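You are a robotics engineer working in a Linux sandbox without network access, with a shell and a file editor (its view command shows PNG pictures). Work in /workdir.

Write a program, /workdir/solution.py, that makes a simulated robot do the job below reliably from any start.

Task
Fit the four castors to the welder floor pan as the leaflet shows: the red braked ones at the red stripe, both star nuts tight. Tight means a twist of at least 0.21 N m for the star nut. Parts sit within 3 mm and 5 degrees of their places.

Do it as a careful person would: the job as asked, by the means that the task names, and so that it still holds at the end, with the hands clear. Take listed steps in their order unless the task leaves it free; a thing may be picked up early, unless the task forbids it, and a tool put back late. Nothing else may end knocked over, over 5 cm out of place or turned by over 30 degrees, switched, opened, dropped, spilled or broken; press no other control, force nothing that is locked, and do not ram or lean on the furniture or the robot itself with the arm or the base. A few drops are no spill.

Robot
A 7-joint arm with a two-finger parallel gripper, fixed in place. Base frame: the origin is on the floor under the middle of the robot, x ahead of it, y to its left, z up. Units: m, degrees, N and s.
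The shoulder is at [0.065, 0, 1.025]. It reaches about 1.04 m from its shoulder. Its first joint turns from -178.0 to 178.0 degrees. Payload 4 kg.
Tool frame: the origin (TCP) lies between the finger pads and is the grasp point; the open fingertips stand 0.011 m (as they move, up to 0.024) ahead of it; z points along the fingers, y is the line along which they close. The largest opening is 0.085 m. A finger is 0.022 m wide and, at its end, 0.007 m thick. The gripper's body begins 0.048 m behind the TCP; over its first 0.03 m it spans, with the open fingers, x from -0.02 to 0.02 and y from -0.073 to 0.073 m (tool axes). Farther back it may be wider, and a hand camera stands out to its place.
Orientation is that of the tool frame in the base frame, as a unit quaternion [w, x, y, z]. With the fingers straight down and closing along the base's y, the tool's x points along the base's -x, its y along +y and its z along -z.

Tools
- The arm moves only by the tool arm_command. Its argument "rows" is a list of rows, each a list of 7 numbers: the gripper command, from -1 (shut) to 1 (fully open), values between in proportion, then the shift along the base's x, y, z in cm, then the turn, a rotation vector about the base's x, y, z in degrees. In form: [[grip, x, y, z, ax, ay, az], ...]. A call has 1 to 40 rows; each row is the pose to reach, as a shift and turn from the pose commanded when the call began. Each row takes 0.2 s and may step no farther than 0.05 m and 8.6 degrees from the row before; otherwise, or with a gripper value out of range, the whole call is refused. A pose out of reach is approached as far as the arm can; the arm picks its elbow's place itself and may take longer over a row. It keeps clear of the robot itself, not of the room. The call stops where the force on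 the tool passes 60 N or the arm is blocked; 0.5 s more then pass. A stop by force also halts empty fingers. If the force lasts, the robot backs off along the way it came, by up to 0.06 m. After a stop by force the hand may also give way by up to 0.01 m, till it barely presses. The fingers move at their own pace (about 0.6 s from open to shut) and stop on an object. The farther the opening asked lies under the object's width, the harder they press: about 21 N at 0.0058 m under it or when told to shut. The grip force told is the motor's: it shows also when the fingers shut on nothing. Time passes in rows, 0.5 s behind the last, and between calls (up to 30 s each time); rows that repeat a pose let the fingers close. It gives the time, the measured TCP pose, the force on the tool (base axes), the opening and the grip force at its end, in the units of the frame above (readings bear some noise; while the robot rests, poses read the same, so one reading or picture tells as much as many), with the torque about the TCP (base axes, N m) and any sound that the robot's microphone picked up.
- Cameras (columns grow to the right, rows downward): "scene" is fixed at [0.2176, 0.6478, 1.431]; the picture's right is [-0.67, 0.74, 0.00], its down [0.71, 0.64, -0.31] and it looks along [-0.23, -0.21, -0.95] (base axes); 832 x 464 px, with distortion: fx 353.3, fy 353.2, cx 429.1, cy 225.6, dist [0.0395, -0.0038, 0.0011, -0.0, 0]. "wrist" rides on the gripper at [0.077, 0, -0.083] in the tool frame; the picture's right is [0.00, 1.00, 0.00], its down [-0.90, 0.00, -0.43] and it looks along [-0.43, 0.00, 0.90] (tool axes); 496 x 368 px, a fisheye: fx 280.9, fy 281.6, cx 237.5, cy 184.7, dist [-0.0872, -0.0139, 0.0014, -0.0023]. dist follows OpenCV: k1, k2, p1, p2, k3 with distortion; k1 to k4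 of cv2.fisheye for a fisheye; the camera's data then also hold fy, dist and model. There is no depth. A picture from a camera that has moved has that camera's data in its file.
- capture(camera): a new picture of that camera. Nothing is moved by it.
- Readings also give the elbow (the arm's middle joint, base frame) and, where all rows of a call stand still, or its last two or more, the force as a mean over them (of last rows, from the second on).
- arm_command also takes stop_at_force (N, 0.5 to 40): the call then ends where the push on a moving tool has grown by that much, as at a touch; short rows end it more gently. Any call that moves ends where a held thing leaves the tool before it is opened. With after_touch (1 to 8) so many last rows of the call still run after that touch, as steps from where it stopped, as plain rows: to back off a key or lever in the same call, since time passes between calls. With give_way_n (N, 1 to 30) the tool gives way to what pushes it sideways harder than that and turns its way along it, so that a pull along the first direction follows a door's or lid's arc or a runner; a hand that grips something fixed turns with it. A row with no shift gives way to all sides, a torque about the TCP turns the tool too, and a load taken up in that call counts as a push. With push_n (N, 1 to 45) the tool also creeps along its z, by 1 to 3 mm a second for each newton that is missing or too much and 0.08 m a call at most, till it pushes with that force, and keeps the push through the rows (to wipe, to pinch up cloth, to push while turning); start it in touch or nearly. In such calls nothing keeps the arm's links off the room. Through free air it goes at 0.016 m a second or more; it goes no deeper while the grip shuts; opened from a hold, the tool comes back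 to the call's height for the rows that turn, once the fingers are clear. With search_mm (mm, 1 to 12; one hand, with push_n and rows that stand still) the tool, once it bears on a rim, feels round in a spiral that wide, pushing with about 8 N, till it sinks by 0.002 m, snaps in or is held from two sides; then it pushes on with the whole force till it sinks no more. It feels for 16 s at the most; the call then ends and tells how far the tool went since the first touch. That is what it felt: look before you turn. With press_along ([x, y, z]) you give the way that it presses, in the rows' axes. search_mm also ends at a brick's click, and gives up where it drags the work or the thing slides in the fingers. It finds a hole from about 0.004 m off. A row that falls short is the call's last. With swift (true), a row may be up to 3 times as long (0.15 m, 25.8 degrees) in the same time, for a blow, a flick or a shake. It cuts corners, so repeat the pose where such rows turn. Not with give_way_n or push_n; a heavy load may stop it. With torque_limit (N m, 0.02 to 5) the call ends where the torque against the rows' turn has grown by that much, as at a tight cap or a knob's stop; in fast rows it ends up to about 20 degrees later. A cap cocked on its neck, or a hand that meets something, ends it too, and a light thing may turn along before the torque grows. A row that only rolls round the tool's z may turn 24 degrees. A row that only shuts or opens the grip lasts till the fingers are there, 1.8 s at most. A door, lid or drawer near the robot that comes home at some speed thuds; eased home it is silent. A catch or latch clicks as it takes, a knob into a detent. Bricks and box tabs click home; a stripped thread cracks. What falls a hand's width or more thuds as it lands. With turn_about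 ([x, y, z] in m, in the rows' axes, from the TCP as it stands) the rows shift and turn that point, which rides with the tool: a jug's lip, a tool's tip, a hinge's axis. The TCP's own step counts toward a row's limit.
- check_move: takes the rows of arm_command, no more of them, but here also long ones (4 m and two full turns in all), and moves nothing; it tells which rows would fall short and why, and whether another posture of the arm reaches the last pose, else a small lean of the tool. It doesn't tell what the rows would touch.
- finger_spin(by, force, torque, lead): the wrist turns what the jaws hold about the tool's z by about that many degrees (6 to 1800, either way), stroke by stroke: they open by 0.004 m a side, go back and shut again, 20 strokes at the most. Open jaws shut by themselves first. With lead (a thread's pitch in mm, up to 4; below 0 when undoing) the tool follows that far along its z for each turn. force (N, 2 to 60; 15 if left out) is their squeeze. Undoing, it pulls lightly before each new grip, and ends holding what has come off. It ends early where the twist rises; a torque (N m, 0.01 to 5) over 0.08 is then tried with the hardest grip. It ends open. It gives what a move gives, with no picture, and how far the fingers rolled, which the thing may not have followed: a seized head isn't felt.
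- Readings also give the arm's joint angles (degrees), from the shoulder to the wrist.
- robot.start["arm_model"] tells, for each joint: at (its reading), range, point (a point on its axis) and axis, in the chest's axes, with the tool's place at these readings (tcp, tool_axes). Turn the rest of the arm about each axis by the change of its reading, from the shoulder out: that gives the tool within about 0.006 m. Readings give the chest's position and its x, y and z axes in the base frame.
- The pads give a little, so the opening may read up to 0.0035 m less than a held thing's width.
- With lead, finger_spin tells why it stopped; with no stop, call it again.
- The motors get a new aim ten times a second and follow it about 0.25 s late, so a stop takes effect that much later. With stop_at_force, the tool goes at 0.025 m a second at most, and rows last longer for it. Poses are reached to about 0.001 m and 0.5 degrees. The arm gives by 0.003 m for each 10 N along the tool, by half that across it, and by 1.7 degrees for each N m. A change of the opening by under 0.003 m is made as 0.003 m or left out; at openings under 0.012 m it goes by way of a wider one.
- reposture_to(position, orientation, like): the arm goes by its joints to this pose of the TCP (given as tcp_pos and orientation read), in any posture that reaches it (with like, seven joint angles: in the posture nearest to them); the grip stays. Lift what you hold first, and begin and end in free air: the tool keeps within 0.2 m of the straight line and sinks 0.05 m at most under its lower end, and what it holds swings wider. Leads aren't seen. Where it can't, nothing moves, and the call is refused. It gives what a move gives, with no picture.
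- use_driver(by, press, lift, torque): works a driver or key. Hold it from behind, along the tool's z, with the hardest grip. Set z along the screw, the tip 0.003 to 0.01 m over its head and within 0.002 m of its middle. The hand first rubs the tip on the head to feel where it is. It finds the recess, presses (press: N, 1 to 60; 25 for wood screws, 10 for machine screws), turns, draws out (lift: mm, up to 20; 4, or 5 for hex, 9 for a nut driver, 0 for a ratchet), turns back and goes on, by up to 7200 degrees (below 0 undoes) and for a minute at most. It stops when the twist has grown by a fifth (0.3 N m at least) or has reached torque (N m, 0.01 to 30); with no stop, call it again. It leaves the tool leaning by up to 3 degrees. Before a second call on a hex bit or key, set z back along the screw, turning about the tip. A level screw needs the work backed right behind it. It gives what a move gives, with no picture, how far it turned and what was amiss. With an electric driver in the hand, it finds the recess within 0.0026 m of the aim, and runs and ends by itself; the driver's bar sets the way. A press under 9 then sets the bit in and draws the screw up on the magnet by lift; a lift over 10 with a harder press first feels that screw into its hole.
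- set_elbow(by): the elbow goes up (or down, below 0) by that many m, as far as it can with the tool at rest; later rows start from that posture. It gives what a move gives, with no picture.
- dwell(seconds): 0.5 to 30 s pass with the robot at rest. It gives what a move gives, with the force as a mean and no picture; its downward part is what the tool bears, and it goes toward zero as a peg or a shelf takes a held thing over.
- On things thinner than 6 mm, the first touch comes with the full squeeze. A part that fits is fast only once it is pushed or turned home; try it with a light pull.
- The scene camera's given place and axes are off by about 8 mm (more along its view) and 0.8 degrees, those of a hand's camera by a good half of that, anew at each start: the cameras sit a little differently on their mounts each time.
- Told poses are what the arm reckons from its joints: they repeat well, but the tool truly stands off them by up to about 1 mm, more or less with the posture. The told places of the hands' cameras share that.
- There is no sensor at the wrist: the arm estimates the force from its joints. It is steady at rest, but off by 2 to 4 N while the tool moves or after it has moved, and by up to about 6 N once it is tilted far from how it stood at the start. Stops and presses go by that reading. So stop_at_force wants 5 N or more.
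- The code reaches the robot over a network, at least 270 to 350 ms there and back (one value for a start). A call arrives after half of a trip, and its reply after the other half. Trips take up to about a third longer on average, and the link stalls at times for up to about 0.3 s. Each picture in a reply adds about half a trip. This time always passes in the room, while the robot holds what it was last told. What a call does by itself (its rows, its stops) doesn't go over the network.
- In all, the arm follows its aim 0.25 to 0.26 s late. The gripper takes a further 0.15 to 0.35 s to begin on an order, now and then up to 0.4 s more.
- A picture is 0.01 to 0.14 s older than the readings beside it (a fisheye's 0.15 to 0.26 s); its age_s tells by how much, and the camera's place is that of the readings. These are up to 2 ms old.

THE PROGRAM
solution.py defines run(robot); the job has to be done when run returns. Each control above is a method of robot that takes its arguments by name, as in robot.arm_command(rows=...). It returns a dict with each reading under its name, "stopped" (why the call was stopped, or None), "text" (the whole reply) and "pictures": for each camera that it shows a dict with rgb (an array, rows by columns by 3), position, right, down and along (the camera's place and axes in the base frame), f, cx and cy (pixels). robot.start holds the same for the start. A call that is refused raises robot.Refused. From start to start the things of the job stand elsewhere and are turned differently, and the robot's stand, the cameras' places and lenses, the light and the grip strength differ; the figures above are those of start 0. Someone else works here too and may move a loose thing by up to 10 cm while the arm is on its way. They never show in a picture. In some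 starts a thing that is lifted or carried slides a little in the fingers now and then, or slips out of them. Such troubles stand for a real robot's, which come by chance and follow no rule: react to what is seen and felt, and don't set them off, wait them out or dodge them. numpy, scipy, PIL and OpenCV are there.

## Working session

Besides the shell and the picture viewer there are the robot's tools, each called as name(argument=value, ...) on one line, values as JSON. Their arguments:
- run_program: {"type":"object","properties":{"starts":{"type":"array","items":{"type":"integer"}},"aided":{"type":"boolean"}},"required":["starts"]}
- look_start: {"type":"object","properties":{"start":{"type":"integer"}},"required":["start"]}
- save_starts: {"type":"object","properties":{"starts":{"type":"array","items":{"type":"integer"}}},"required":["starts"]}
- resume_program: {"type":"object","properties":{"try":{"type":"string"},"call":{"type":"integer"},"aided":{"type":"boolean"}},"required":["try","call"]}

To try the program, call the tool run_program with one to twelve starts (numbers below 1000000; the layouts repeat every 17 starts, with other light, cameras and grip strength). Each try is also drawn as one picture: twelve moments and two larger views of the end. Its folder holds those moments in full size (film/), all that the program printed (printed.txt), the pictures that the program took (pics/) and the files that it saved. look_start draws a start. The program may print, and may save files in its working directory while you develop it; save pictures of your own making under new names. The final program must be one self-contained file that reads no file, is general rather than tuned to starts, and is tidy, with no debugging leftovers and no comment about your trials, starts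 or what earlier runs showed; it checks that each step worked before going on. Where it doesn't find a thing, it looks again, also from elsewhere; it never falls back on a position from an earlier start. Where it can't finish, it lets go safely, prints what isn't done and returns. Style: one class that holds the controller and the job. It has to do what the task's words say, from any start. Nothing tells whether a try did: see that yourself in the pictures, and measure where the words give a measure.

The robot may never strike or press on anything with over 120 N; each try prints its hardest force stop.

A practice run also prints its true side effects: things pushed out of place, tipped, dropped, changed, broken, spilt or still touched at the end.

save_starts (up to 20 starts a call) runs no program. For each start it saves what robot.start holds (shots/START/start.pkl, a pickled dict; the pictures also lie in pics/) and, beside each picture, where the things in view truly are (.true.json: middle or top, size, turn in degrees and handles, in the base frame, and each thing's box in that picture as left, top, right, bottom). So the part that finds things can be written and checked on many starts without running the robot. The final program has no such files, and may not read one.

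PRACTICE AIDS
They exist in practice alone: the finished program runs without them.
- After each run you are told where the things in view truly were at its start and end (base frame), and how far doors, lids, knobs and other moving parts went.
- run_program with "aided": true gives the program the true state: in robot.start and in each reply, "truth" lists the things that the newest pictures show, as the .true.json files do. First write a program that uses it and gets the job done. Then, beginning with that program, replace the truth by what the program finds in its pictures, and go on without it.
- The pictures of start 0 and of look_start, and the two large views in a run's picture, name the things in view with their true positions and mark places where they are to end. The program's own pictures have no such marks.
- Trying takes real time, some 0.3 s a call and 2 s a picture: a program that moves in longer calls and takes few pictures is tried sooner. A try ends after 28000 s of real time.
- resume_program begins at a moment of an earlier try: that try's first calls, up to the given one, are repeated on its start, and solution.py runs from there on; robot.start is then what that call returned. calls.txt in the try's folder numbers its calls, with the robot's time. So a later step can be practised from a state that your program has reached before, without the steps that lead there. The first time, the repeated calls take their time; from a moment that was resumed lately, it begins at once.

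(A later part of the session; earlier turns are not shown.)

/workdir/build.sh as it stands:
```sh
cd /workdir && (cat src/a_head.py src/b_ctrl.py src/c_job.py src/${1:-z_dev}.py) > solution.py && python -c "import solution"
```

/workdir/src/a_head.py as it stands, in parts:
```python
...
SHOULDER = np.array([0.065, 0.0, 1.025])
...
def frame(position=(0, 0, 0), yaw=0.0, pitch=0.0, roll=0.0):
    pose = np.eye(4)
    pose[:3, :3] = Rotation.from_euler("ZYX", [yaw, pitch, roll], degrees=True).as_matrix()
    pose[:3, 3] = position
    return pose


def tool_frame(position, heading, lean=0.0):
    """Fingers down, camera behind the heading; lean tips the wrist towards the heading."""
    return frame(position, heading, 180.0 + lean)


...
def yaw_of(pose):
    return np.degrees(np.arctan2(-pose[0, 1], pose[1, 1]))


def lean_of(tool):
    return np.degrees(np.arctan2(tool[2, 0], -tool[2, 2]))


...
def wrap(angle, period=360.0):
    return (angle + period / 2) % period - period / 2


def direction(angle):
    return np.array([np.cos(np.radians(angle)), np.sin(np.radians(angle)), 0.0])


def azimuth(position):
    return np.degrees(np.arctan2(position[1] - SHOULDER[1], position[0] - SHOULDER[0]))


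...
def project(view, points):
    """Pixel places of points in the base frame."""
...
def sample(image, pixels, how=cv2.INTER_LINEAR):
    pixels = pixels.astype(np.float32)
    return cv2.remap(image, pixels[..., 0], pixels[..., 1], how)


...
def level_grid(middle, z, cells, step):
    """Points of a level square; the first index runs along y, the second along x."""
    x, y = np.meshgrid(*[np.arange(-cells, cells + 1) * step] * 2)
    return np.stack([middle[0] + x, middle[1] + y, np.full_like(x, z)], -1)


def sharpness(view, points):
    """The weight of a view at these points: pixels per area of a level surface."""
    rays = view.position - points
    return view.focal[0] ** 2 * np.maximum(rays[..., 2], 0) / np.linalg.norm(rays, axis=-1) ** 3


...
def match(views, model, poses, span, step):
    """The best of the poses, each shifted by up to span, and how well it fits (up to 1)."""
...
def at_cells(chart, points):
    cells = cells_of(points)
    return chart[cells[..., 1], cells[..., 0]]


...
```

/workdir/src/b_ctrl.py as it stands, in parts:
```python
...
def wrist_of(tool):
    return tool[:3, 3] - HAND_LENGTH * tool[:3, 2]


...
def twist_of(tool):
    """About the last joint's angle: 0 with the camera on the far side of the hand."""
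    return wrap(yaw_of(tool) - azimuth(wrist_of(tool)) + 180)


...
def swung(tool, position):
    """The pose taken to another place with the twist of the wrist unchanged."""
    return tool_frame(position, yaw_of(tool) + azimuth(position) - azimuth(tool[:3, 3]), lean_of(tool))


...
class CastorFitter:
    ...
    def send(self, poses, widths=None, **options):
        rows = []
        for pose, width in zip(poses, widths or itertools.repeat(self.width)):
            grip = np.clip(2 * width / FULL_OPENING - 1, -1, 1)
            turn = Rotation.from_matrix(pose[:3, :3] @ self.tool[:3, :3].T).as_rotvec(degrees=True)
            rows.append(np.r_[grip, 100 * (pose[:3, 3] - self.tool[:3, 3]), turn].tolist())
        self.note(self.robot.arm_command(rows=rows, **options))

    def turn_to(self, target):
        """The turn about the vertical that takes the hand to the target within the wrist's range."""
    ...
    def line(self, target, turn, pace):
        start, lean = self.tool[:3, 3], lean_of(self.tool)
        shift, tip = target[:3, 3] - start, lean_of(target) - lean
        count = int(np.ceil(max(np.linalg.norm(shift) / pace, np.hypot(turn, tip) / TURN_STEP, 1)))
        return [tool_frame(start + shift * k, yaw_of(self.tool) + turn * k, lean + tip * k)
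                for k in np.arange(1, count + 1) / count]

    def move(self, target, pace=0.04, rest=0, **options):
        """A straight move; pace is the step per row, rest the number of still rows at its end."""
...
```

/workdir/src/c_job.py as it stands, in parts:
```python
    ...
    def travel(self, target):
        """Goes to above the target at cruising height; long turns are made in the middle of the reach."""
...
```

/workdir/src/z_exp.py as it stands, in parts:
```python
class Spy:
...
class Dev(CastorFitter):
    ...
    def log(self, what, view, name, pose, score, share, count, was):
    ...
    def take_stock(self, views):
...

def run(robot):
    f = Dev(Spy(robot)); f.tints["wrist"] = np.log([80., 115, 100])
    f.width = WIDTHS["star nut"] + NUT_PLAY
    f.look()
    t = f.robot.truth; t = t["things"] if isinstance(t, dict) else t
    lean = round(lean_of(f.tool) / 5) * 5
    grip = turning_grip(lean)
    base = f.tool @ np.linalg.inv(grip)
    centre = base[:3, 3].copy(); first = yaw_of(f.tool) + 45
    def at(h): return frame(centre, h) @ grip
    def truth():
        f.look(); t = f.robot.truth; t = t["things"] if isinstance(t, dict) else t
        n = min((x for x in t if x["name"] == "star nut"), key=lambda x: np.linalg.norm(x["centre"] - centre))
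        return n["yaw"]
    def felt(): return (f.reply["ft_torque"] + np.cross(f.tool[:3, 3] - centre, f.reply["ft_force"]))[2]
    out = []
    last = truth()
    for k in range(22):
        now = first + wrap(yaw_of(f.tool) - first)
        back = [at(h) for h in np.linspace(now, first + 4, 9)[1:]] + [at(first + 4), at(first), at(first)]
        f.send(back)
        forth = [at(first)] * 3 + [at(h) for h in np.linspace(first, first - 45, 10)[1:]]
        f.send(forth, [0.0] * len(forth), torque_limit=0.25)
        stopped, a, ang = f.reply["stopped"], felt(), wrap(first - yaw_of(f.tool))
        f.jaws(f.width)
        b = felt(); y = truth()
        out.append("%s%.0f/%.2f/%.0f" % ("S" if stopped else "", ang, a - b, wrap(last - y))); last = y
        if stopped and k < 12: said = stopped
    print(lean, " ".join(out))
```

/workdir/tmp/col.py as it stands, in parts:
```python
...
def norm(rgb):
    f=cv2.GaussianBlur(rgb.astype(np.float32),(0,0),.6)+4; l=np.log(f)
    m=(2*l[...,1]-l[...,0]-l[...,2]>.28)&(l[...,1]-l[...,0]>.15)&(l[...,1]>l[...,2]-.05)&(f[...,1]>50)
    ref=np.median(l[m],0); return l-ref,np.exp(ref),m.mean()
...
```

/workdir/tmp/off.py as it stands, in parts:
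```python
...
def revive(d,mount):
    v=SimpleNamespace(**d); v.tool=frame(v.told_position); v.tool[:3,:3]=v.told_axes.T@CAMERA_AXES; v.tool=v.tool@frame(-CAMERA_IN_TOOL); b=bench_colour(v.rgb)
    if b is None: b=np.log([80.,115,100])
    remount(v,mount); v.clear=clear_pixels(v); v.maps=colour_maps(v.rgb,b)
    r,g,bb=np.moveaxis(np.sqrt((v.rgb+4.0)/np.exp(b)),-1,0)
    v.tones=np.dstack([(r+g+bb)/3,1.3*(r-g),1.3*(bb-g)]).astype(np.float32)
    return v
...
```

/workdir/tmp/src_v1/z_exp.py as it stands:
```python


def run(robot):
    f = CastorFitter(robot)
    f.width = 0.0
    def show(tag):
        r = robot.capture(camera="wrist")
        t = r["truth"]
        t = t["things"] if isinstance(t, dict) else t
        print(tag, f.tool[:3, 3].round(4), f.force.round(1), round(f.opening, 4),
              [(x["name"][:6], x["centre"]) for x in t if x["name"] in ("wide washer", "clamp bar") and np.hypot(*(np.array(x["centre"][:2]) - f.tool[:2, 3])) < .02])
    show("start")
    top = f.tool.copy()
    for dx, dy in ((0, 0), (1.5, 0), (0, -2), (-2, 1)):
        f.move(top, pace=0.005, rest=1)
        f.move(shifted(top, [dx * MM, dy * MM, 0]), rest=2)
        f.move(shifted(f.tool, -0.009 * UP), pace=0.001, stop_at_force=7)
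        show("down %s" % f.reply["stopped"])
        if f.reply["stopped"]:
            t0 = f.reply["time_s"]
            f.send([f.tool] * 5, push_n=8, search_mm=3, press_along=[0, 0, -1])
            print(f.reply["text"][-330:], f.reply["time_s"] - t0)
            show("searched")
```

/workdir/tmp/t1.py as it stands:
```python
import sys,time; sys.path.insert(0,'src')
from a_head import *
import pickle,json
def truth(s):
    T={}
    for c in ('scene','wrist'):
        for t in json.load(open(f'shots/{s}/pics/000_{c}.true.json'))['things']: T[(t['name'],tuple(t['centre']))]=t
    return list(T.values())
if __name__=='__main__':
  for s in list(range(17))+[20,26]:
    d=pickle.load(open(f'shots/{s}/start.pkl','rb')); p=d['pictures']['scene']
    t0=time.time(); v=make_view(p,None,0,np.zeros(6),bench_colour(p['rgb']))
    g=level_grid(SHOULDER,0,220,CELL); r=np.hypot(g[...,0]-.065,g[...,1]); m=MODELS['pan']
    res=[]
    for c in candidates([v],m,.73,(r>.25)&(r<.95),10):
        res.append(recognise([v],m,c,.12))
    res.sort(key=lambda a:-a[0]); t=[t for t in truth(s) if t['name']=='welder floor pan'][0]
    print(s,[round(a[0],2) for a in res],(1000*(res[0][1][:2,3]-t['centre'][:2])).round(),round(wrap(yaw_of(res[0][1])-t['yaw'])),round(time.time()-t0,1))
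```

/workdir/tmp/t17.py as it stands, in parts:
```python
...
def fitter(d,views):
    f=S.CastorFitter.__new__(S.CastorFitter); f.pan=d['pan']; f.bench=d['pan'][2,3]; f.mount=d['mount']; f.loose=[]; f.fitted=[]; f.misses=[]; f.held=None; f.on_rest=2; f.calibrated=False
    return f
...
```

```bash
cd /workdir && cat tmp/t17.py; ls runs/018_start45/survey* runs/018_start44/survey* runs/018_start34/survey* runs/018_start36/survey* runs/018_start38/survey* runs/018_start41/survey* | xargs -n1 basename | tr '\n' ' '
```

```text
# offline stock check on all recorded first surveys
from off import *
import glob, io, contextlib, solution as S
S.CastorFitter.log=lambda *a: None
def fitter(d,views):
    f=S.CastorFitter.__new__(S.CastorFitter); f.pan=d['pan']; f.bench=d['pan'][2,3]; f.mount=d['mount']; f.loose=[]; f.fitted=[]; f.misses=[]; f.held=None; f.on_rest=2; f.calibrated=False
    return f
if __name__=='__main__':
  for p in sorted(sum((glob.glob(f'/workdir/runs/{r}_start*/survey.pkl') for r in sys.argv[1:]),[])):
    d=pickle.load(open(p,'rb')); views=[revive(w,d['mount']) for w in d['views']]; s=int(p.split('start')[1].split('/')[0])%17
    f=fitter(d,views); f.take_stock(views)
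    T=json.load(open(glob.glob(f'/workdir/shots/{s}/pics/*scene.true.json')[0]))['things']
    out=[]
    for part in f.loose:
        n={'washer':'wide washer'}.get(part.name,part.name)
        e=min([np.hypot(*(part.pose[:2,3]-x['centre'][:2])) for x in T if x['name']==n] or [-1])
        out.append(f"{part.name[:2]}{part.score:.2f}"+('' if 0<=e<.006 else f'!{e*1000:.0f}'))
    print(p.split('/')[3],len(out),' '.join(out))
survey.pkl survey30.pkl survey47.pkl survey98.pkl survey99.pkl survey.pkl survey111.pkl survey84.pkl survey90.pkl survey91.pkl survey.pkl survey12.pkl survey13.pkl survey14.pkl survey15.pkl survey16.pkl survey17.pkl survey18.pkl survey20.pkl survey21.pkl survey22.pkl survey3.pkl survey.pkl survey41.pkl survey66.pkl survey68.pkl survey73.pkl survey76.pkl survey78.pkl survey80.pkl survey82.pkl survey84.pkl survey86.pkl survey88.pkl survey.pkl survey105.pkl survey113.pkl survey114.pkl survey115.pkl survey116.pkl survey117.pkl survey118.pkl survey119.pkl survey120.pkl survey41.pkl survey93.pkl survey.pkl survey100.pkl survey19.pkl survey56.pkl survey92.pkl survey93.pkl survey94.pkl survey95.pkl survey96.pkl survey97.pkl survey98.pkl survey99.pkl 
```

```bash
cd /workdir && sh build.sh && cd tmp && cat > t20.py <<'E'
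from t17 import *
def load(p):
    d=pickle.load(open('/workdir/runs/'+p+'.pkl','rb')); views=[revive(w,d['mount']) for w in d['views']]
    f=fitter(d,views); f.fitted=d['fitted']; f.calibrated='survey'!=p.split('/')[1]; f.on_rest=max(0,2-sum(q.name=='washer' for q in f.fitted))
    return d,views,f
def chart(f,views,c,half=0.33):
    g=S.level_grid(c,f.bench,165,half/165); tot=0;seen=1e-6
    for v in views:
        px=S.project(v,g); w=S.sample(v.clear,px)*S.sharpness(v,g)**2; tot=tot+w[...,None]*S.sample(v.rgb,px); seen=seen+w
    im=(tot/seen[...,None]).astype(np.uint8); st=S.at_cells(f.strange,g)
    e=(st>0)&~ndimage.binary_erosion(st>0); im[e]=(255,0,255)
    for p in f.loose:
        x,y=((p.pose[:2,3]-c[:2])/(half/165)+165).astype(int); cv2.circle(im,(x,y),9,(0,255,255),1)
    return cv2.resize(im[::-1],None,fx=1.5,fy=1.5)
if __name__=='__main__':
  ims=[]
  for p in sys.argv[1:]:
    d,views,f=load(p); f.take_stock(views)
    print(p,[(q.name[:6],round(q.score,2),q.pose[:2,3].round(3).tolist()) for q in f.loose if 'nut' in q.name or 'rest' in q.name])
    ims.append(chart(f,views,f.pan[:3,3]))
  ims+=[ims[0]*0]*(-len(ims)%3)
  cv2.imwrite('m.png',np.vstack([np.hstack(ims[i:i+3]) for i in range(0,len(ims),3)])[...,::-1])
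E
python t20.py 018_start45/survey 018_start45/survey56 018_start45/survey92 018_start44/survey113 018_start34/survey98 018_start36/survey84
```

```text
018_start45/survey [('washer', np.float64(0.78), [0.247, 0.337]), ('star n', np.float64(0.75), [0.432, 0.303]), ('star n', np.float64(0.49), [0.14, 0.381])]
018_start45/survey56 [('washer', np.float64(0.86), [0.247, 0.337]), ('star n', np.float64(0.74), [0.432, 0.303]), ('star n', np.float64(0.69), [0.488, 0.888])]
018_start45/survey92 [('washer', np.float64(0.89), [0.247, 0.335]), ('star n', np.float64(0.67), [0.488, 0.89])]
018_start44/survey113 [('washer', np.float64(0.84), [0.315, 0.302]), ('star n', np.float64(0.55), [0.81, 0.694])]
018_start34/survey98 [('washer', np.float64(0.84), [0.287, 0.398])]
018_start36/survey84 [('washer', np.float64(0.7), [0.19, 0.4])]
```

View /workdir/tmp/m.png

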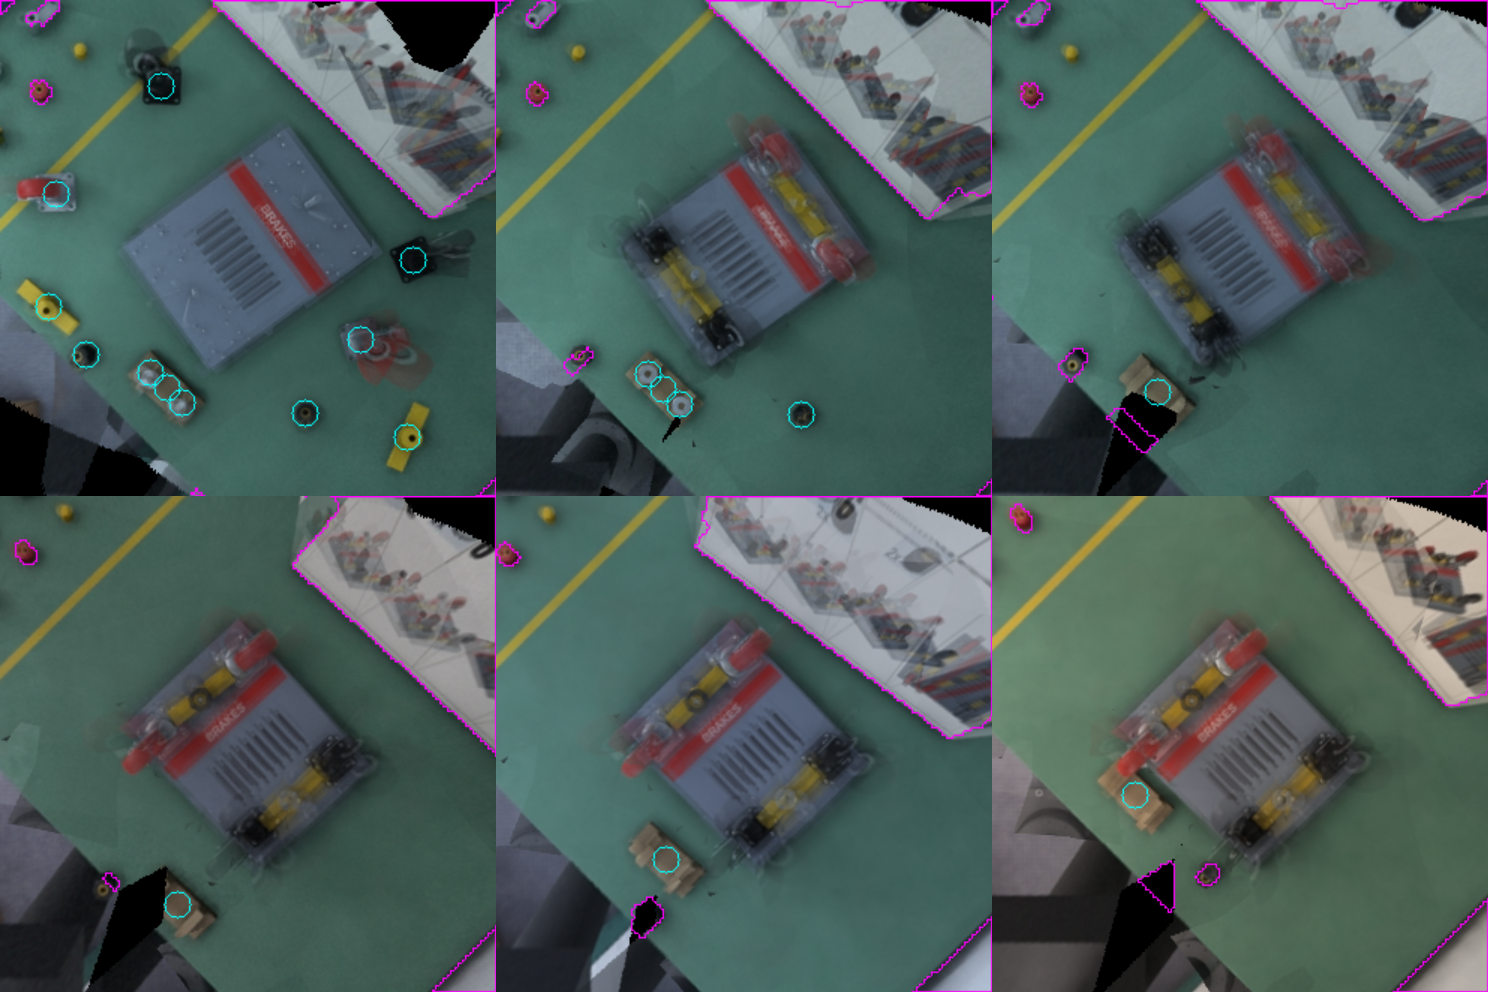

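```bash
cd /workdir && for s in 34 35 40 41 44; do echo "== $s"; grep -B4 "does not sit" runs/018_start$s/log.txt | grep -v "SETBACK" | cut -c1-120; done; echo == 41 washer; grep -A22 "^washer cost 4.2" runs/018_start41/log.txt | grep -v "^stock"| cut -c1-130 | head -26;  grep -A3 "^washer cost 1.2" runs/018_start41/log.txt | grep "measure\|grasp" | cut -c1-130 | head -6; echo == 43; grep -B5 -m1 "stop: 444" runs/018_start43/log.txt | cut -c1-130; grep "^clamp bar cost" runs/018_start43/log.txt | head -3; grep -B3 "SETBACK 256" runs/018_start43/log.txt | cut -c1-130
```

```text
== 34
  44 t428 pan pan sc 0.822 sh 0.97 n 257 d [-0.1 -0.1 -0.1] -0.0 err [-0.6 -0.1  1.5]
clamp bar down: height -0.4 end 0.0 True
  45 t449 pan pan sc 0.811 sh 0.97 n 280 d [0.2 0.1 0.1] 0.0 err [-0.4 -0.1  1.5]
  46 t449 sits clamp  sc 0.000 sh 0.73 n 128 d [ 0.3 -0.3  0. ] 5.6 err [-1.2  0.9  1. ]
== 35
  14 t175 pan pan sc 0.824 sh 0.92 n 227 d [-0.3 -0.3  0.1] -0.0 err [-0.8  0.5  0.4]
braked castor down: height 0.2 end 0.0 True
  15 t190 pan pan sc 0.870 sh 0.91 n 266 d [ 0.3  0.2 -0.3] 0.0 err [-0.5  0.7  0.1]
  16 t190 sits braked sc 0.000 sh 0.44 n 72 d [ 0. -0.  0.] -0.8 err [-0.3  0.8  0.1]
== 40
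  30 t366 pan pan sc 0.410 sh 0.93 n 65 d [-0.7  0.2  0.2] -0.2 err [0.3 0.8 0. ]
plain castor down: height -0.3 end 0.0 True
  31 t379 pan pan sc 0.431 sh 0.95 n 58 d [0.2 0.2 0.3] -0.0 err [0.4 1.  0.3]
  32 t379 sits plain  sc 0.000 sh 0.44 n 78 d [-0.6 -0.4 -0. ] -0.2 err [-0.7  0.5  0.3]
== 41
  38 t338 pan pan sc 0.744 sh 0.93 n 230 d [-0.1 -0.1  0.1] -0.0 err [-0.8 -1.8  0.6]
clamp bar down: height -2.9 end 0.0 True
  39 t360 pan pan sc 0.784 sh 0.90 n 234 d [-0.   0.  -0.1] -0.0 err [-0.8 -1.8  0.5]
  40 t360 sits clamp  sc 0.000 sh 0.75 n 132 d [0.3 0.3 0. ] -6.0 err [-0.5 -1.4  0. ]
== 44
  38 t327 pan pan sc 0.819 sh 0.96 n 242 d [ 0.1  0.2 -0.2] 0.0 err [ 0.3 -0.3  0.3]
clamp bar down: height -0.8 end 0.0 True
  39 t348 pan pan sc 0.837 sh 0.96 n 268 d [-0.1  0.2 -0. ] 0.0 err [ 0.3 -0.1  0.3]
  40 t348 sits clamp  sc 0.000 sh 0.76 n 133 d [0.3 0.3 0. ] 5.3 err [ 1.1  0.1 -0.2]
== 41 washer
washer cost 4.2 lean 0 twists -29 0 
  58 t536 measure washer sc 0.788 sh 0.98 n 86 d [-0.9  0.1  0. ] -0.0 err [-0.1 -1.   0.1]
  59 t547 grasp washer sc 0.024 sh 0.79 n 49 d [ 0.4 -1.3  0. ] 0.0 err [-0.7 -1.3 -0.9]
  60 t555 hold washer sc 0.758 sh 0.76 n 47 d [-0.1 -0.1 -0. ] 0.0 err [-0.4 -1.8 -0.6]
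  61 t555 pan pan sc 0.788 sh 0.93 n 256 d [-0.2  0.4  0.3] -0.0 err [-1.  -1.4  0.8]
  62 t559 hold washer sc 0.710 sh 0.71 n 44 d [-0.  -0.1  0. ] -0.0 err [-0.6 -1.9 -0.5]
  63 t559 pan pan sc 0.654 sh 0.96 n 207 d [-0.  0. -0.] -0.0 err [-1.  -1.4  0.8]
washer down: height 5.4 end 6.0 False
  64 t574 pan pan sc 0.800 sh 0.93 n 255 d [-0.  -0.2 -0.1] 0.0 err [-1.  -1.6  0.7]
  65 t574 sits washer sc 0.000 sh 0.62 n 55 d [ 0.6 -0.   0. ] 0.0 err [-0.3 -1.6  0.7]
SETBACK 574 no washer can be reached
  66 t602 pan pan sc 0.828 sh 0.82 n 260 d [-0.2 -0.1 -0.1] -0.0 err [-1.2 -1.7  0.6]
washer cost 7.4 lean -5 twists 151 28 
  67 t650 measure washer sc 0.118 sh 0.07 n 6 d [-10.1  -6.7   0. ] -0.0 err [-54.1  27.5   0.1]
SETBACK 650 the washer is not where it was
  68 t679 pan pan sc 0.821 sh 0.85 n 272 d [0.1 0.3 0.2] 0.0 err [-1.1 -1.4  0.8]
washer cost 6.8 lean -10 twists -18 -50 staged
  69 t718 measure washer sc 0.779 sh 0.97 n 85 d [ 0.2  0.1 -0. ] 0.0 err [-0.5 -1.4  0.1]
  70 t727 grasp washer sc 0.024 sh 0.82 n 51 d [-0.1 -0.2  0. ] 0.0 err [-0.5 -1.7  0.1]
  71 t734 hold washer sc 0.984 sh 0.98 n 61 d [-0.  0.  0.] 0.0 err [-0.7 -1.3  0.3]
washer cost 1.2 lean 0 twists -40 -31 
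  72 t751 measure washer sc 0.833 sh 0.95 n 84 d [-0.7 -0.  -0. ] 0.0 err [-0.7 -1.   0.1]
  74 t803 measure washer sc 0.875 sh 1.00 n 88 d [ 0.3  0.4 -0. ] 0.0 err [-0.7 -1.1  0.1]
  75 t811 grasp washer sc 0.023 sh 0.87 n 53 d [ 0.1 -1.3  0. ] -0.0 err [-0.6 -1.4  0.1]
  stop: 814 stopped in row 4: the held thing left the tool; the commanded pose is now the measured one
  77 t856 measure washer sc 0.854 sh 0.68 n 60 d [-0.3 -0.7 -0. ] 0.0 err [-0.8 -1.7  0.1]
  79 t910 measure washer sc 0.868 sh 0.99 n 87 d [ 0.3  0.5 -0. ] -0.0 err [-0.2 -1.5  0.1]
== 43
  32 t415 pan pan sc 0.850 sh 0.84 n 256 d [-0.4  0.1 -0.2] -0.0 err [-0.   0.5  1.7]
plain castor down: height -0.3 end 0.0 True
  33 t431 pan pan sc 0.850 sh 0.84 n 254 d [ 0.4 -0.1  0. ] -0.1 err [0.4 0.5 1.8]
  34 t431 sits plain  sc 0.000 sh 0.65 n 106 d [-0.3  0.  -0. ] -0.2 err [-0.7  0.9  1.8]
clamp bar cost 1.4 lean 0 twists 75 -15 
  stop: 444 stopped in row 4: the arm was blocked; the commanded pose is now the measured one
clamp bar cost 1.4 lean 0 twists 75 -15 
clamp bar cost 1.4 lean 0 twists 75 -15 
clamp bar cost 1.4 lean 0 twists 75 -15 
  16 t234 sits braked sc 0.000 sh 0.59 n 101 d [-0.2  0.3 -0. ] -0.2 err [0.3 1.3 1.9]
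plain castor cost 1.0 lean 15 twists 10 -17 
  17 t242 measure plain  sc 0.719 sh 0.51 n 77 d [-0.9  0.6 -0. ] 4.1 err [0.1 0.6 1.5]
SETBACK 256 the fingers missed the plain castor
```

```bash
cd /workdir && ls runs/018_start43/film | head -20; awk '$2>428 && $2<447' runs/018_start43/calls.txt | tr '\n' ';'; python - <<'E'
import cv2,glob,numpy as np
fs=sorted(glob.glob('/workdir/runs/018_start43/film/*'))
im=cv2.imread('/workdir/runs/018_start43/film.png'); print(im.shape)
cv2.imwrite('/workdir/tmp/m.png',cv2.resize(im,None,fx=0.75,fy=0.75,interpolation=cv2.INTER_AREA))
E
```

```text
00_0s.png
01_36s.png
02_86s.png
03_122s.png
04_189s.png
05_264s.png
06_347s.png
07_480s.png
08_674s.png
09_893s.png
10_992s.png
11_1129s.png
202 428.2 s arm_command;203 429.4 s arm_command;204 431.4 s arm_command;205 431.8 s capture;206 435.2 s arm_command;207 436.8 s arm_command;208 437.9 s set_elbow;209 440.7 s arm_command;210 442.5 s set_elbow;211 444.4 s arm_command;212 445.7 s arm_command;(1000, 1280, 3)
```

View /workdir/tmp/m.png

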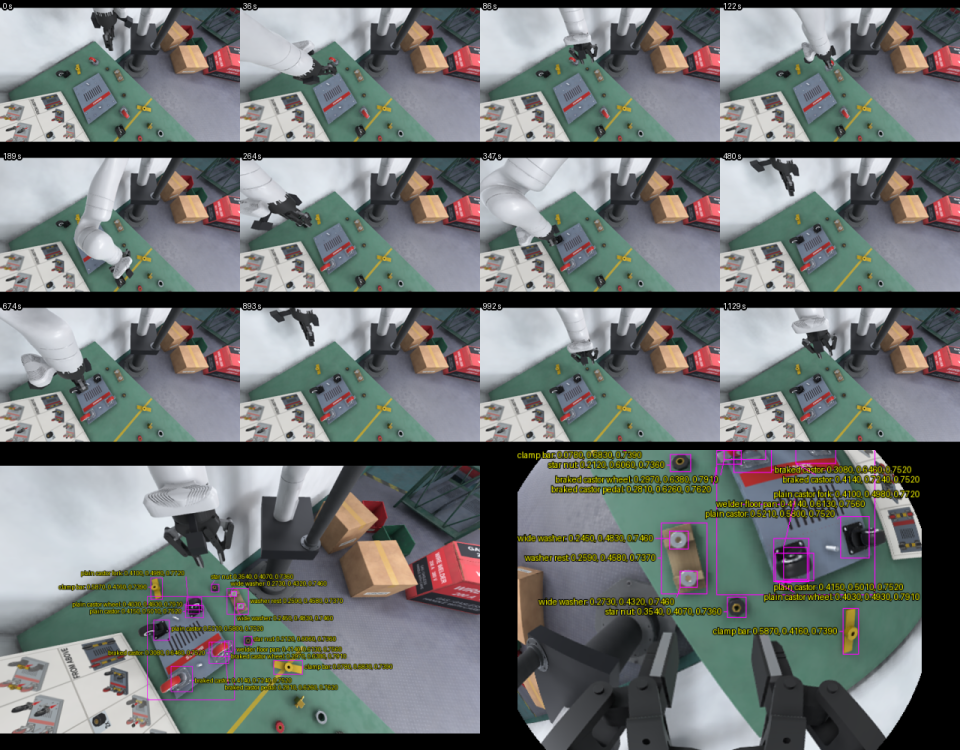

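```bash
cd /workdir && python - <<'E'
s=open('/workdir/src/z_dev.py').read()
s=s[:s.index('def run(robot)')]+'''
class Tell(Dev):
    def note(self, reply):
        super().note(reply)
        side = direction(azimuth(wrist_of(self.tool)) + 90)
        e = np.array(reply["elbow"]) - SHOULDER
        print("tcp", self.tool[:3, 3].round(2), "tw %.0f lean %.0f side %.2f" % (twist_of(self.tool), lean_of(self.tool), e @ side), e.round(2), np.round(reply["joint angles"]).astype(int), (reply.get("stopped") or "")[:40])


def run(robot):
    f = Tell(Spy(robot)); f.pan = frame((0.414, 0.613, 0.73), -54)
    p = np.array([0.587, 0.416, 0.80])
    try:
        f.travel(tool_frame(p, azimuth(p) - 180 + 75))
    except RuntimeError as e:
        print(e)
    for tw in (0, 75):
        f.move(swung(f.tool, f.tool[:3, 3]), rest=1)
        p = f.tool[:3, 3]
        for k in np.arange(1, 5):
            t = tool_frame(p, yaw_of(f.tool) + np.clip(tw - twist_of(f.tool), -22, 22))
            f.send(f.line(t, f.turn_to(t), 0.03))
            f.note(f.robot.set_elbow(by=0.3))
'''
open('/workdir/src/z_exp.py','w').write(s)
E
sh build.sh z_exp; python -c "
import pickle,glob
d=pickle.load(open(glob.glob('/workdir/shots/9/start.pkl')[0],'rb'));print([j['range'] for j in d['arm_model']['joints']] if 'joints' in d['arm_model'] else d['arm_model'])" | cut -c1-600
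```

```text
{'at': [93.97, 23.57, -13.33, 79.78, 5.41, 77.23, 72.56], 'range': [[-175.0, 175.0], [-126.0, 126.0], [-175.0, 175.0], [2.0, 145.0], [-175.0, 175.0], [-117.0, 117.0], [-175.0, 175.0]], 'point': [[0.06, 0.0, -0.1284], [0.0654, 0.0004, 0.0], [0.0659, 0.0847, 0.1928], [0.054, 0.1669, 0.3862], [-0.013, 0.3591, 0.3409], [-0.0441, 0.4576, 0.3176], [-0.0443, 0.4577, 0.1501]], 'axis': [[0.0, 0.0, 1.0], [-0.9976, -0.0693, 0.0], [0.0277, -0.3989, -0.9166], [-0.9561, -0.2782, 0.0922], [0.292, -0.9307, 0.2204], [-0.9541, -0.2994, 0.0001], [0.0003, -0.0006, 1.0]], 'slides': [False, False, False, False, Fal
```

resume_program(try="018_start43", call=205)

```text
start 43: the program ran to its end; ended at 467 s after 24 calls; force stops 0; side effects: none; picture: runs/021_start43/film.png
truly, at the start (base frame, m): welder floor pan middle [0.415, 0.612, 0.756], turned -53.0 degrees; braked castor middle [0.46, 0.349, 0.732], turned -17.0 degrees; braked castor middle [0.211, 0.704, 0.732], turned 137.0 degrees; clamp bar middle [0.078, 0.683, 0.739], turned 81.0 degrees; wide washer middle [0.245, 0.483, 0.746], turned -61.0 degrees; plain castor middle [0.226, 0.808, 0.732], turned -53.0 degrees; plain castor middle [0.666, 0.46, 0.732], turned 49.0 degrees; clamp bar middle [0.587, 0.416, 0.739], turned 25.0 degrees; wide washer middle [0.273, 0.432, 0.746], turned -61.0 degrees; star nut middle [0.212, 0.606, 0.736], turned -143.0 degrees; star nut middle [0.354, 0.407, 0.736], turned -23.0 degrees; washer rest middle [0.259, 0.458, 0.737], turned -61.0 degrees; braked castor wheel middle [0.473, 0.345, 0.771], turned to -0.0 degrees (shut 0.0, open 360.0); braked castor fork middle [0.465, 0.347, 0.752], turned to 0.0 degrees (shut 0.0, open 360.0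); braked castor wheel middle [0.201, 0.714, 0.771], turned to -0.0 degrees (shut 0.0, open 360.0); braked castor fork middle [0.207, 0.707, 0.752], turned to 0.0 degrees (shut 0.0, open 360.0)
truly, at the end (base frame, m): welder floor pan middle [0.414, 0.613, 0.756], turned -54.0 degrees; braked castor middle [0.308, 0.646, 0.752], turned -144.0 degrees; braked castor middle [0.414, 0.724, 0.752], turned 36.0 degrees; clamp bar middle [0.078, 0.683, 0.739], turned 81.0 degrees; wide washer middle [0.245, 0.483, 0.746], turned -61.0 degrees; plain castor middle [0.415, 0.501, 0.752], turned -144.0 degrees; plain castor middle [0.521, 0.58, 0.752], turned 36.0 degrees; clamp bar middle [0.587, 0.416, 0.739], turned 25.0 degrees; wide washer middle [0.273, 0.432, 0.746], turned -61.0 degrees; star nut middle [0.212, 0.606, 0.736], turned -143.0 degrees; star nut middle [0.354, 0.407, 0.736], turned -23.0 degrees; plain castor wheel middle [0.403, 0.493, 0.791], turned to -0.2 degrees (shut 0.0, open 360.0); washer rest middle [0.259, 0.458, 0.737], turned -61.0 degrees; plain castor fork middle [0.41, 0.498, 0.772], turned to -0.9 degrees (shut 0.0, open 360.0); braked castor wheel middle [0.297, 0.638, 0.791], turned to 0.2 degrees (shut 0.0, open 360.0); braked castor pedal middle [0.281, 0.626, 0.762], turned to -0.0 degrees (shut 0.0, open 24.0)
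truly, parts that move: braked castor wheel turns from 0 (shut) to 360 (open) degrees: -0 at the start, -0 to -0 on the way, -0 at the end; braked castor fork turns from 0 (shut) to 360 (open) degrees: 0 at the start, 0 to 0 on the way, 0 at the end; braked castor wheel turns from 0 (shut) to 360 (open) degrees: -0 at the start, -0 to -0 on the way, -0 at the end; braked castor fork turns from 0 (shut) to 360 (open) degrees: 0 at the start, 0 to 0 on the way, 0 at the end; braked castor fork turns from 0 (shut) to 360 (open) degrees: 0 at the start, -1.2 to 0.3 on the way, 0.3 at the end; braked castor pedal turns from 0 (shut) to 24 (open) degrees: -0 at the start, -0 to -0 on the way, -0 at the end; braked castor wheel turns from 0 (shut) to 360 (open) degrees: -0 at the start, -0 to 0.2 on the way, 0.2 at the end; plain castor wheel turns from 0 (shut) to 360 (open) degrees: -0 at the start, -0.2 to 0.6 on the way, -0.2 at the end
 98   33   38  126 -147    6  116] 
tcp [0.31 0.44 0.85] tw -31 lean 35 side 0.10 [-0.03  0.23  0.35] [  97   33   38  126 -147    6  116] 
tcp [0.31 0.43 0.85] tw 26 lean 20 side -0.16 [0.26 0.09 0.32] [  20   42  -53  111 -125  -32  156] 
tcp [0.31 0.43 0.85] tw 25 lean 20 side -0.12 [0.22 0.11 0.34] [  28   36  -39  111 -143  -24  171] 
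  stop: 442 stopped in row 4: the arm was blocked; the commanded pose is now the measured one
tcp [0.31 0.44 0.86] tw 49 lean 12 side -0.25 [0.36 0.08 0.2 ] [  14   63  -80   99 -114  -66  175] stopped in row 4: the arm was blocked; t
the arm did not get through (stopped in row 4: the arm was blocked; the commanded pose is now the measured one)
tcp [0.31 0.44 0.86] tw 49 lean 12 side -0.25 [0.36 0.08 0.2 ] [  14   63  -81   99 -114  -66  176] 
tcp [0.31 0.44 0.86] tw 21 lean -0 side -0.22 [0.33 0.14 0.21] [  24   60  -73   89 -121  -75  157] 
tcp [0.31 0.43 0.86] tw 22 lean -0 side -0.13 [0.24 0.17 0.3 ] [  35   45  -42   90 -147  -59  175] 
tcp [0.31 0.44 0.86] tw -1 lean 0 side -0.13 [0.24 0.16 0.3 ] [  35   45  -44   90 -145  -60  151] 
tcp [0.31 0.44 0.86] tw -2 lean 0 side -0.02 [0.14 0.21 0.33] [  56   38   -7   90 -175  -52  175] 
tcp [0.31 0.44 0.86] tw 1 lean -0 side -0.03 [0.15 0.2  0.33] [  54   38  -10   90 -172  -53  175] 
tcp [0.31 0.44 0.86] tw 1 lean -0 side -0.03 [0.15 0.2  0.33] [  54   38  -10   90 -172  -53  175] 
tcp [0.31 0.44 0.86] tw 0 lean -0 side -0.03 [0.15 0.2  0.33] [  54   38  -10   90 -172  -53  174] 
tcp [0.31 0.44 0.86] tw 0 lean -0 side -0.03 [0.15 0.2  0.33] [  54   38  -10   90 -172  -53  174] 
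tcp [0.31 0.44 0.86] tw 0 lean -0 side -0.04 [0.16 0.2  0.33] [  52   38  -12   90 -171  -53  173] 
tcp [0.31 0.44 0.86] tw 22 lean -0 side -0.12 [0.24 0.17 0.3 ] [  36   44  -42   90 -146  -59  175] 
tcp [0.31 0.44 0.86] tw 22 lean -0 side -0.12 [0.24 0.17 0.3 ] [  36   44  -42   90 -146  -59  175] 
tcp [0.31 0.44 0.86] tw 44 lean 0 side -0.24 [0.35 0.14 0.17] [  23   67  -83   89 -114  -83  175] 
tcp [0.31 0.44 0.86] tw 45 lean 0 side -0.24 [0.35 0.14 0.17] [  23   67  -83   89 -114  -83  176] 
tcp [0.31 0.44 0.86] tw 52 lean 0 side -0.24 [0.37 0.18 0.  ] [  28   90 -115   90  -90 -114  175] 
tcp [0.31 0.44 0.86] tw 52 lean 0 side -0.24 [0.37 0.18 0.  ] [  28   90 -115   90  -90 -114  175] 
tcp [0.31 0.44 0.86] tw 52 lean 0 side -0.23 [ 0.37  0.19 -0.01] [  29   92 -118   90  -87 -117  176] 
tcp [0.31 0.44 0.86] tw 52 lean 0 side -0.23 [ 0.37  0.19 -0.  ] [  28   91 -116   90  -88 -116  175]
```

```bash
cd /workdir/tmp && cat > t21.py <<'E'
from off import *
import glob,re
for r in sys.argv[1:]:
  for run in sorted(glob.glob(f'/workdir/runs/{r}_start*')):
    L=open(run+'/log.txt').read().split('\n'); out=''
    for l in L:
        m=re.match(r'  (\d+) t\d+ (grasp|hold|sits) clamp',l)
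        if l.startswith('clamp bar down'): out+=' h'+l.split()[4]
        if not m: continue
        d=pickle.load(open(f'{run}/v{int(m[1]):03d}.pkl','rb'))
        x=min((x for x in d['truth'] if x['name']=='clamp bar'),key=lambda x:np.linalg.norm(x['centre']-d['pose'][:3,3]),default=None)
        if x is None: continue
        v=revive(d['view'],d['mount']) if m[2]=='grasp' else None
        if v: out+=f" | rel {wrap(yaw_of(v.tool)-yaw_of(d['pose']),180):.0f} lean {lean_of(v.tool):.0f} op {d['view']['opening']*1000:.1f}:"
        out+=f" {m[2][0]}{wrap(yaw_of(d['pose'])-x['yaw']-90,180):.1f}"
        if m[2]=='sits': out+=f" => {wrap(x['yaw']-yaw_of(d['pan']),180):.1f}"
    print(run[-2:],out)
E
python t21.py 018
```

```text
34  | rel 0 lean 0 op 25.8: g-0.5 h-5.7 h-5.9 h-0.4 s0.1 => 7.5 | rel 0 lean 0 op 25.8: g-0.8 h-0.2 h0.2 h-0.8 s-0.3 => 2.5 | rel 15 lean 0 op 24.8: g0.1 h0.1 h0.6 h26.0 s0.1 => 1.5
35  | rel 0 lean -10 op 26.0: g-0.5 h-0.3 h0.1 h-1.0 s0.2 => 1.8 | rel -29 lean 25 op 25.6: g-0.6 h-0.5 h-0.3 h-1.0 s-0.5 => 2.8
36  | rel 1 lean -0 op 25.9: g-0.4 h0.3 h-0.2 h-0.5 s0.5 => 1.6 | rel 44 lean 10 op 25.5: g0.6 h0.2 h0.3 h0.8 s0.2 => 1.6
37  | rel -0 lean 0 op 26.1: g0.5 h0.2 h-0.2 h-0.3 s0.1 => 2.3 | rel -90 lean -20 op 24.9: g0.2 h0.1 | rel 30 lean 15 op 25.5: g0.4 h-0.1 h-0.1 h-0.8 s-0.0 => 2.2
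38 
39  | rel -0 lean 0 op 26.1: g-0.4 h0.4 h0.5 h0.0 s-0.2 => 2.2 | rel 29 lean 20 op 25.7: g-0.0 h-0.1 h0.1 h-0.4 s-0.2 => 2.3
40  | rel -0 lean 0 op 25.9: g0.8 h0.5 h0.6 h-0.9 s0.6 => 1.4 | rel -0 lean 0 op 25.9: g0.2 h-0.3 h-0.3 h-0.7 s-0.4 => 2.2
41  | rel 0 lean 0 op 25.9: g-0.2 h6.8 h5.4 h-2.9 s0.2 => -4.2 | rel 31 lean -10 op 25.5: g-0.9 h-0.1 h-0.2 h0.3 s0.4 => 1.9 | rel -14 lean -0 op 25.2: g-0.2 h-0.9 h-0.4 h-2.3 s0.3 => 1.8
42  | rel -1 lean 0 op 25.9: g0.4 h-1.9 h-0.5 h-0.1 s0.5 => 2.4 | rel -0 lean -0 op 25.9: g0.4 h1.9 h0.8 h0.0 s0.3 => 1.5
43 
44  | rel -0 lean -0 op 26.0: g0.2 h-0.6 h-0.1 h-0.8 s0.2 => 7.2 | rel -0 lean 0 op 26.0: g-0.4 h-0.4 h-0.5 h-0.7 s-0.1 => 2.3 | rel -0 lean -0 op 26.0: g0.0 h-0.2 h-0.3 h-2.6 s-0.4 => 2.2
45  | rel 0 lean 0 op 25.8: g0.1 h-0.1 h-0.0 h-0.7 s-0.3 => 2.3 | rel 0 lean -0 op 25.8: g0.3 h0.2 h-0.5 h-0.4 s-0.4 => 2.3
```

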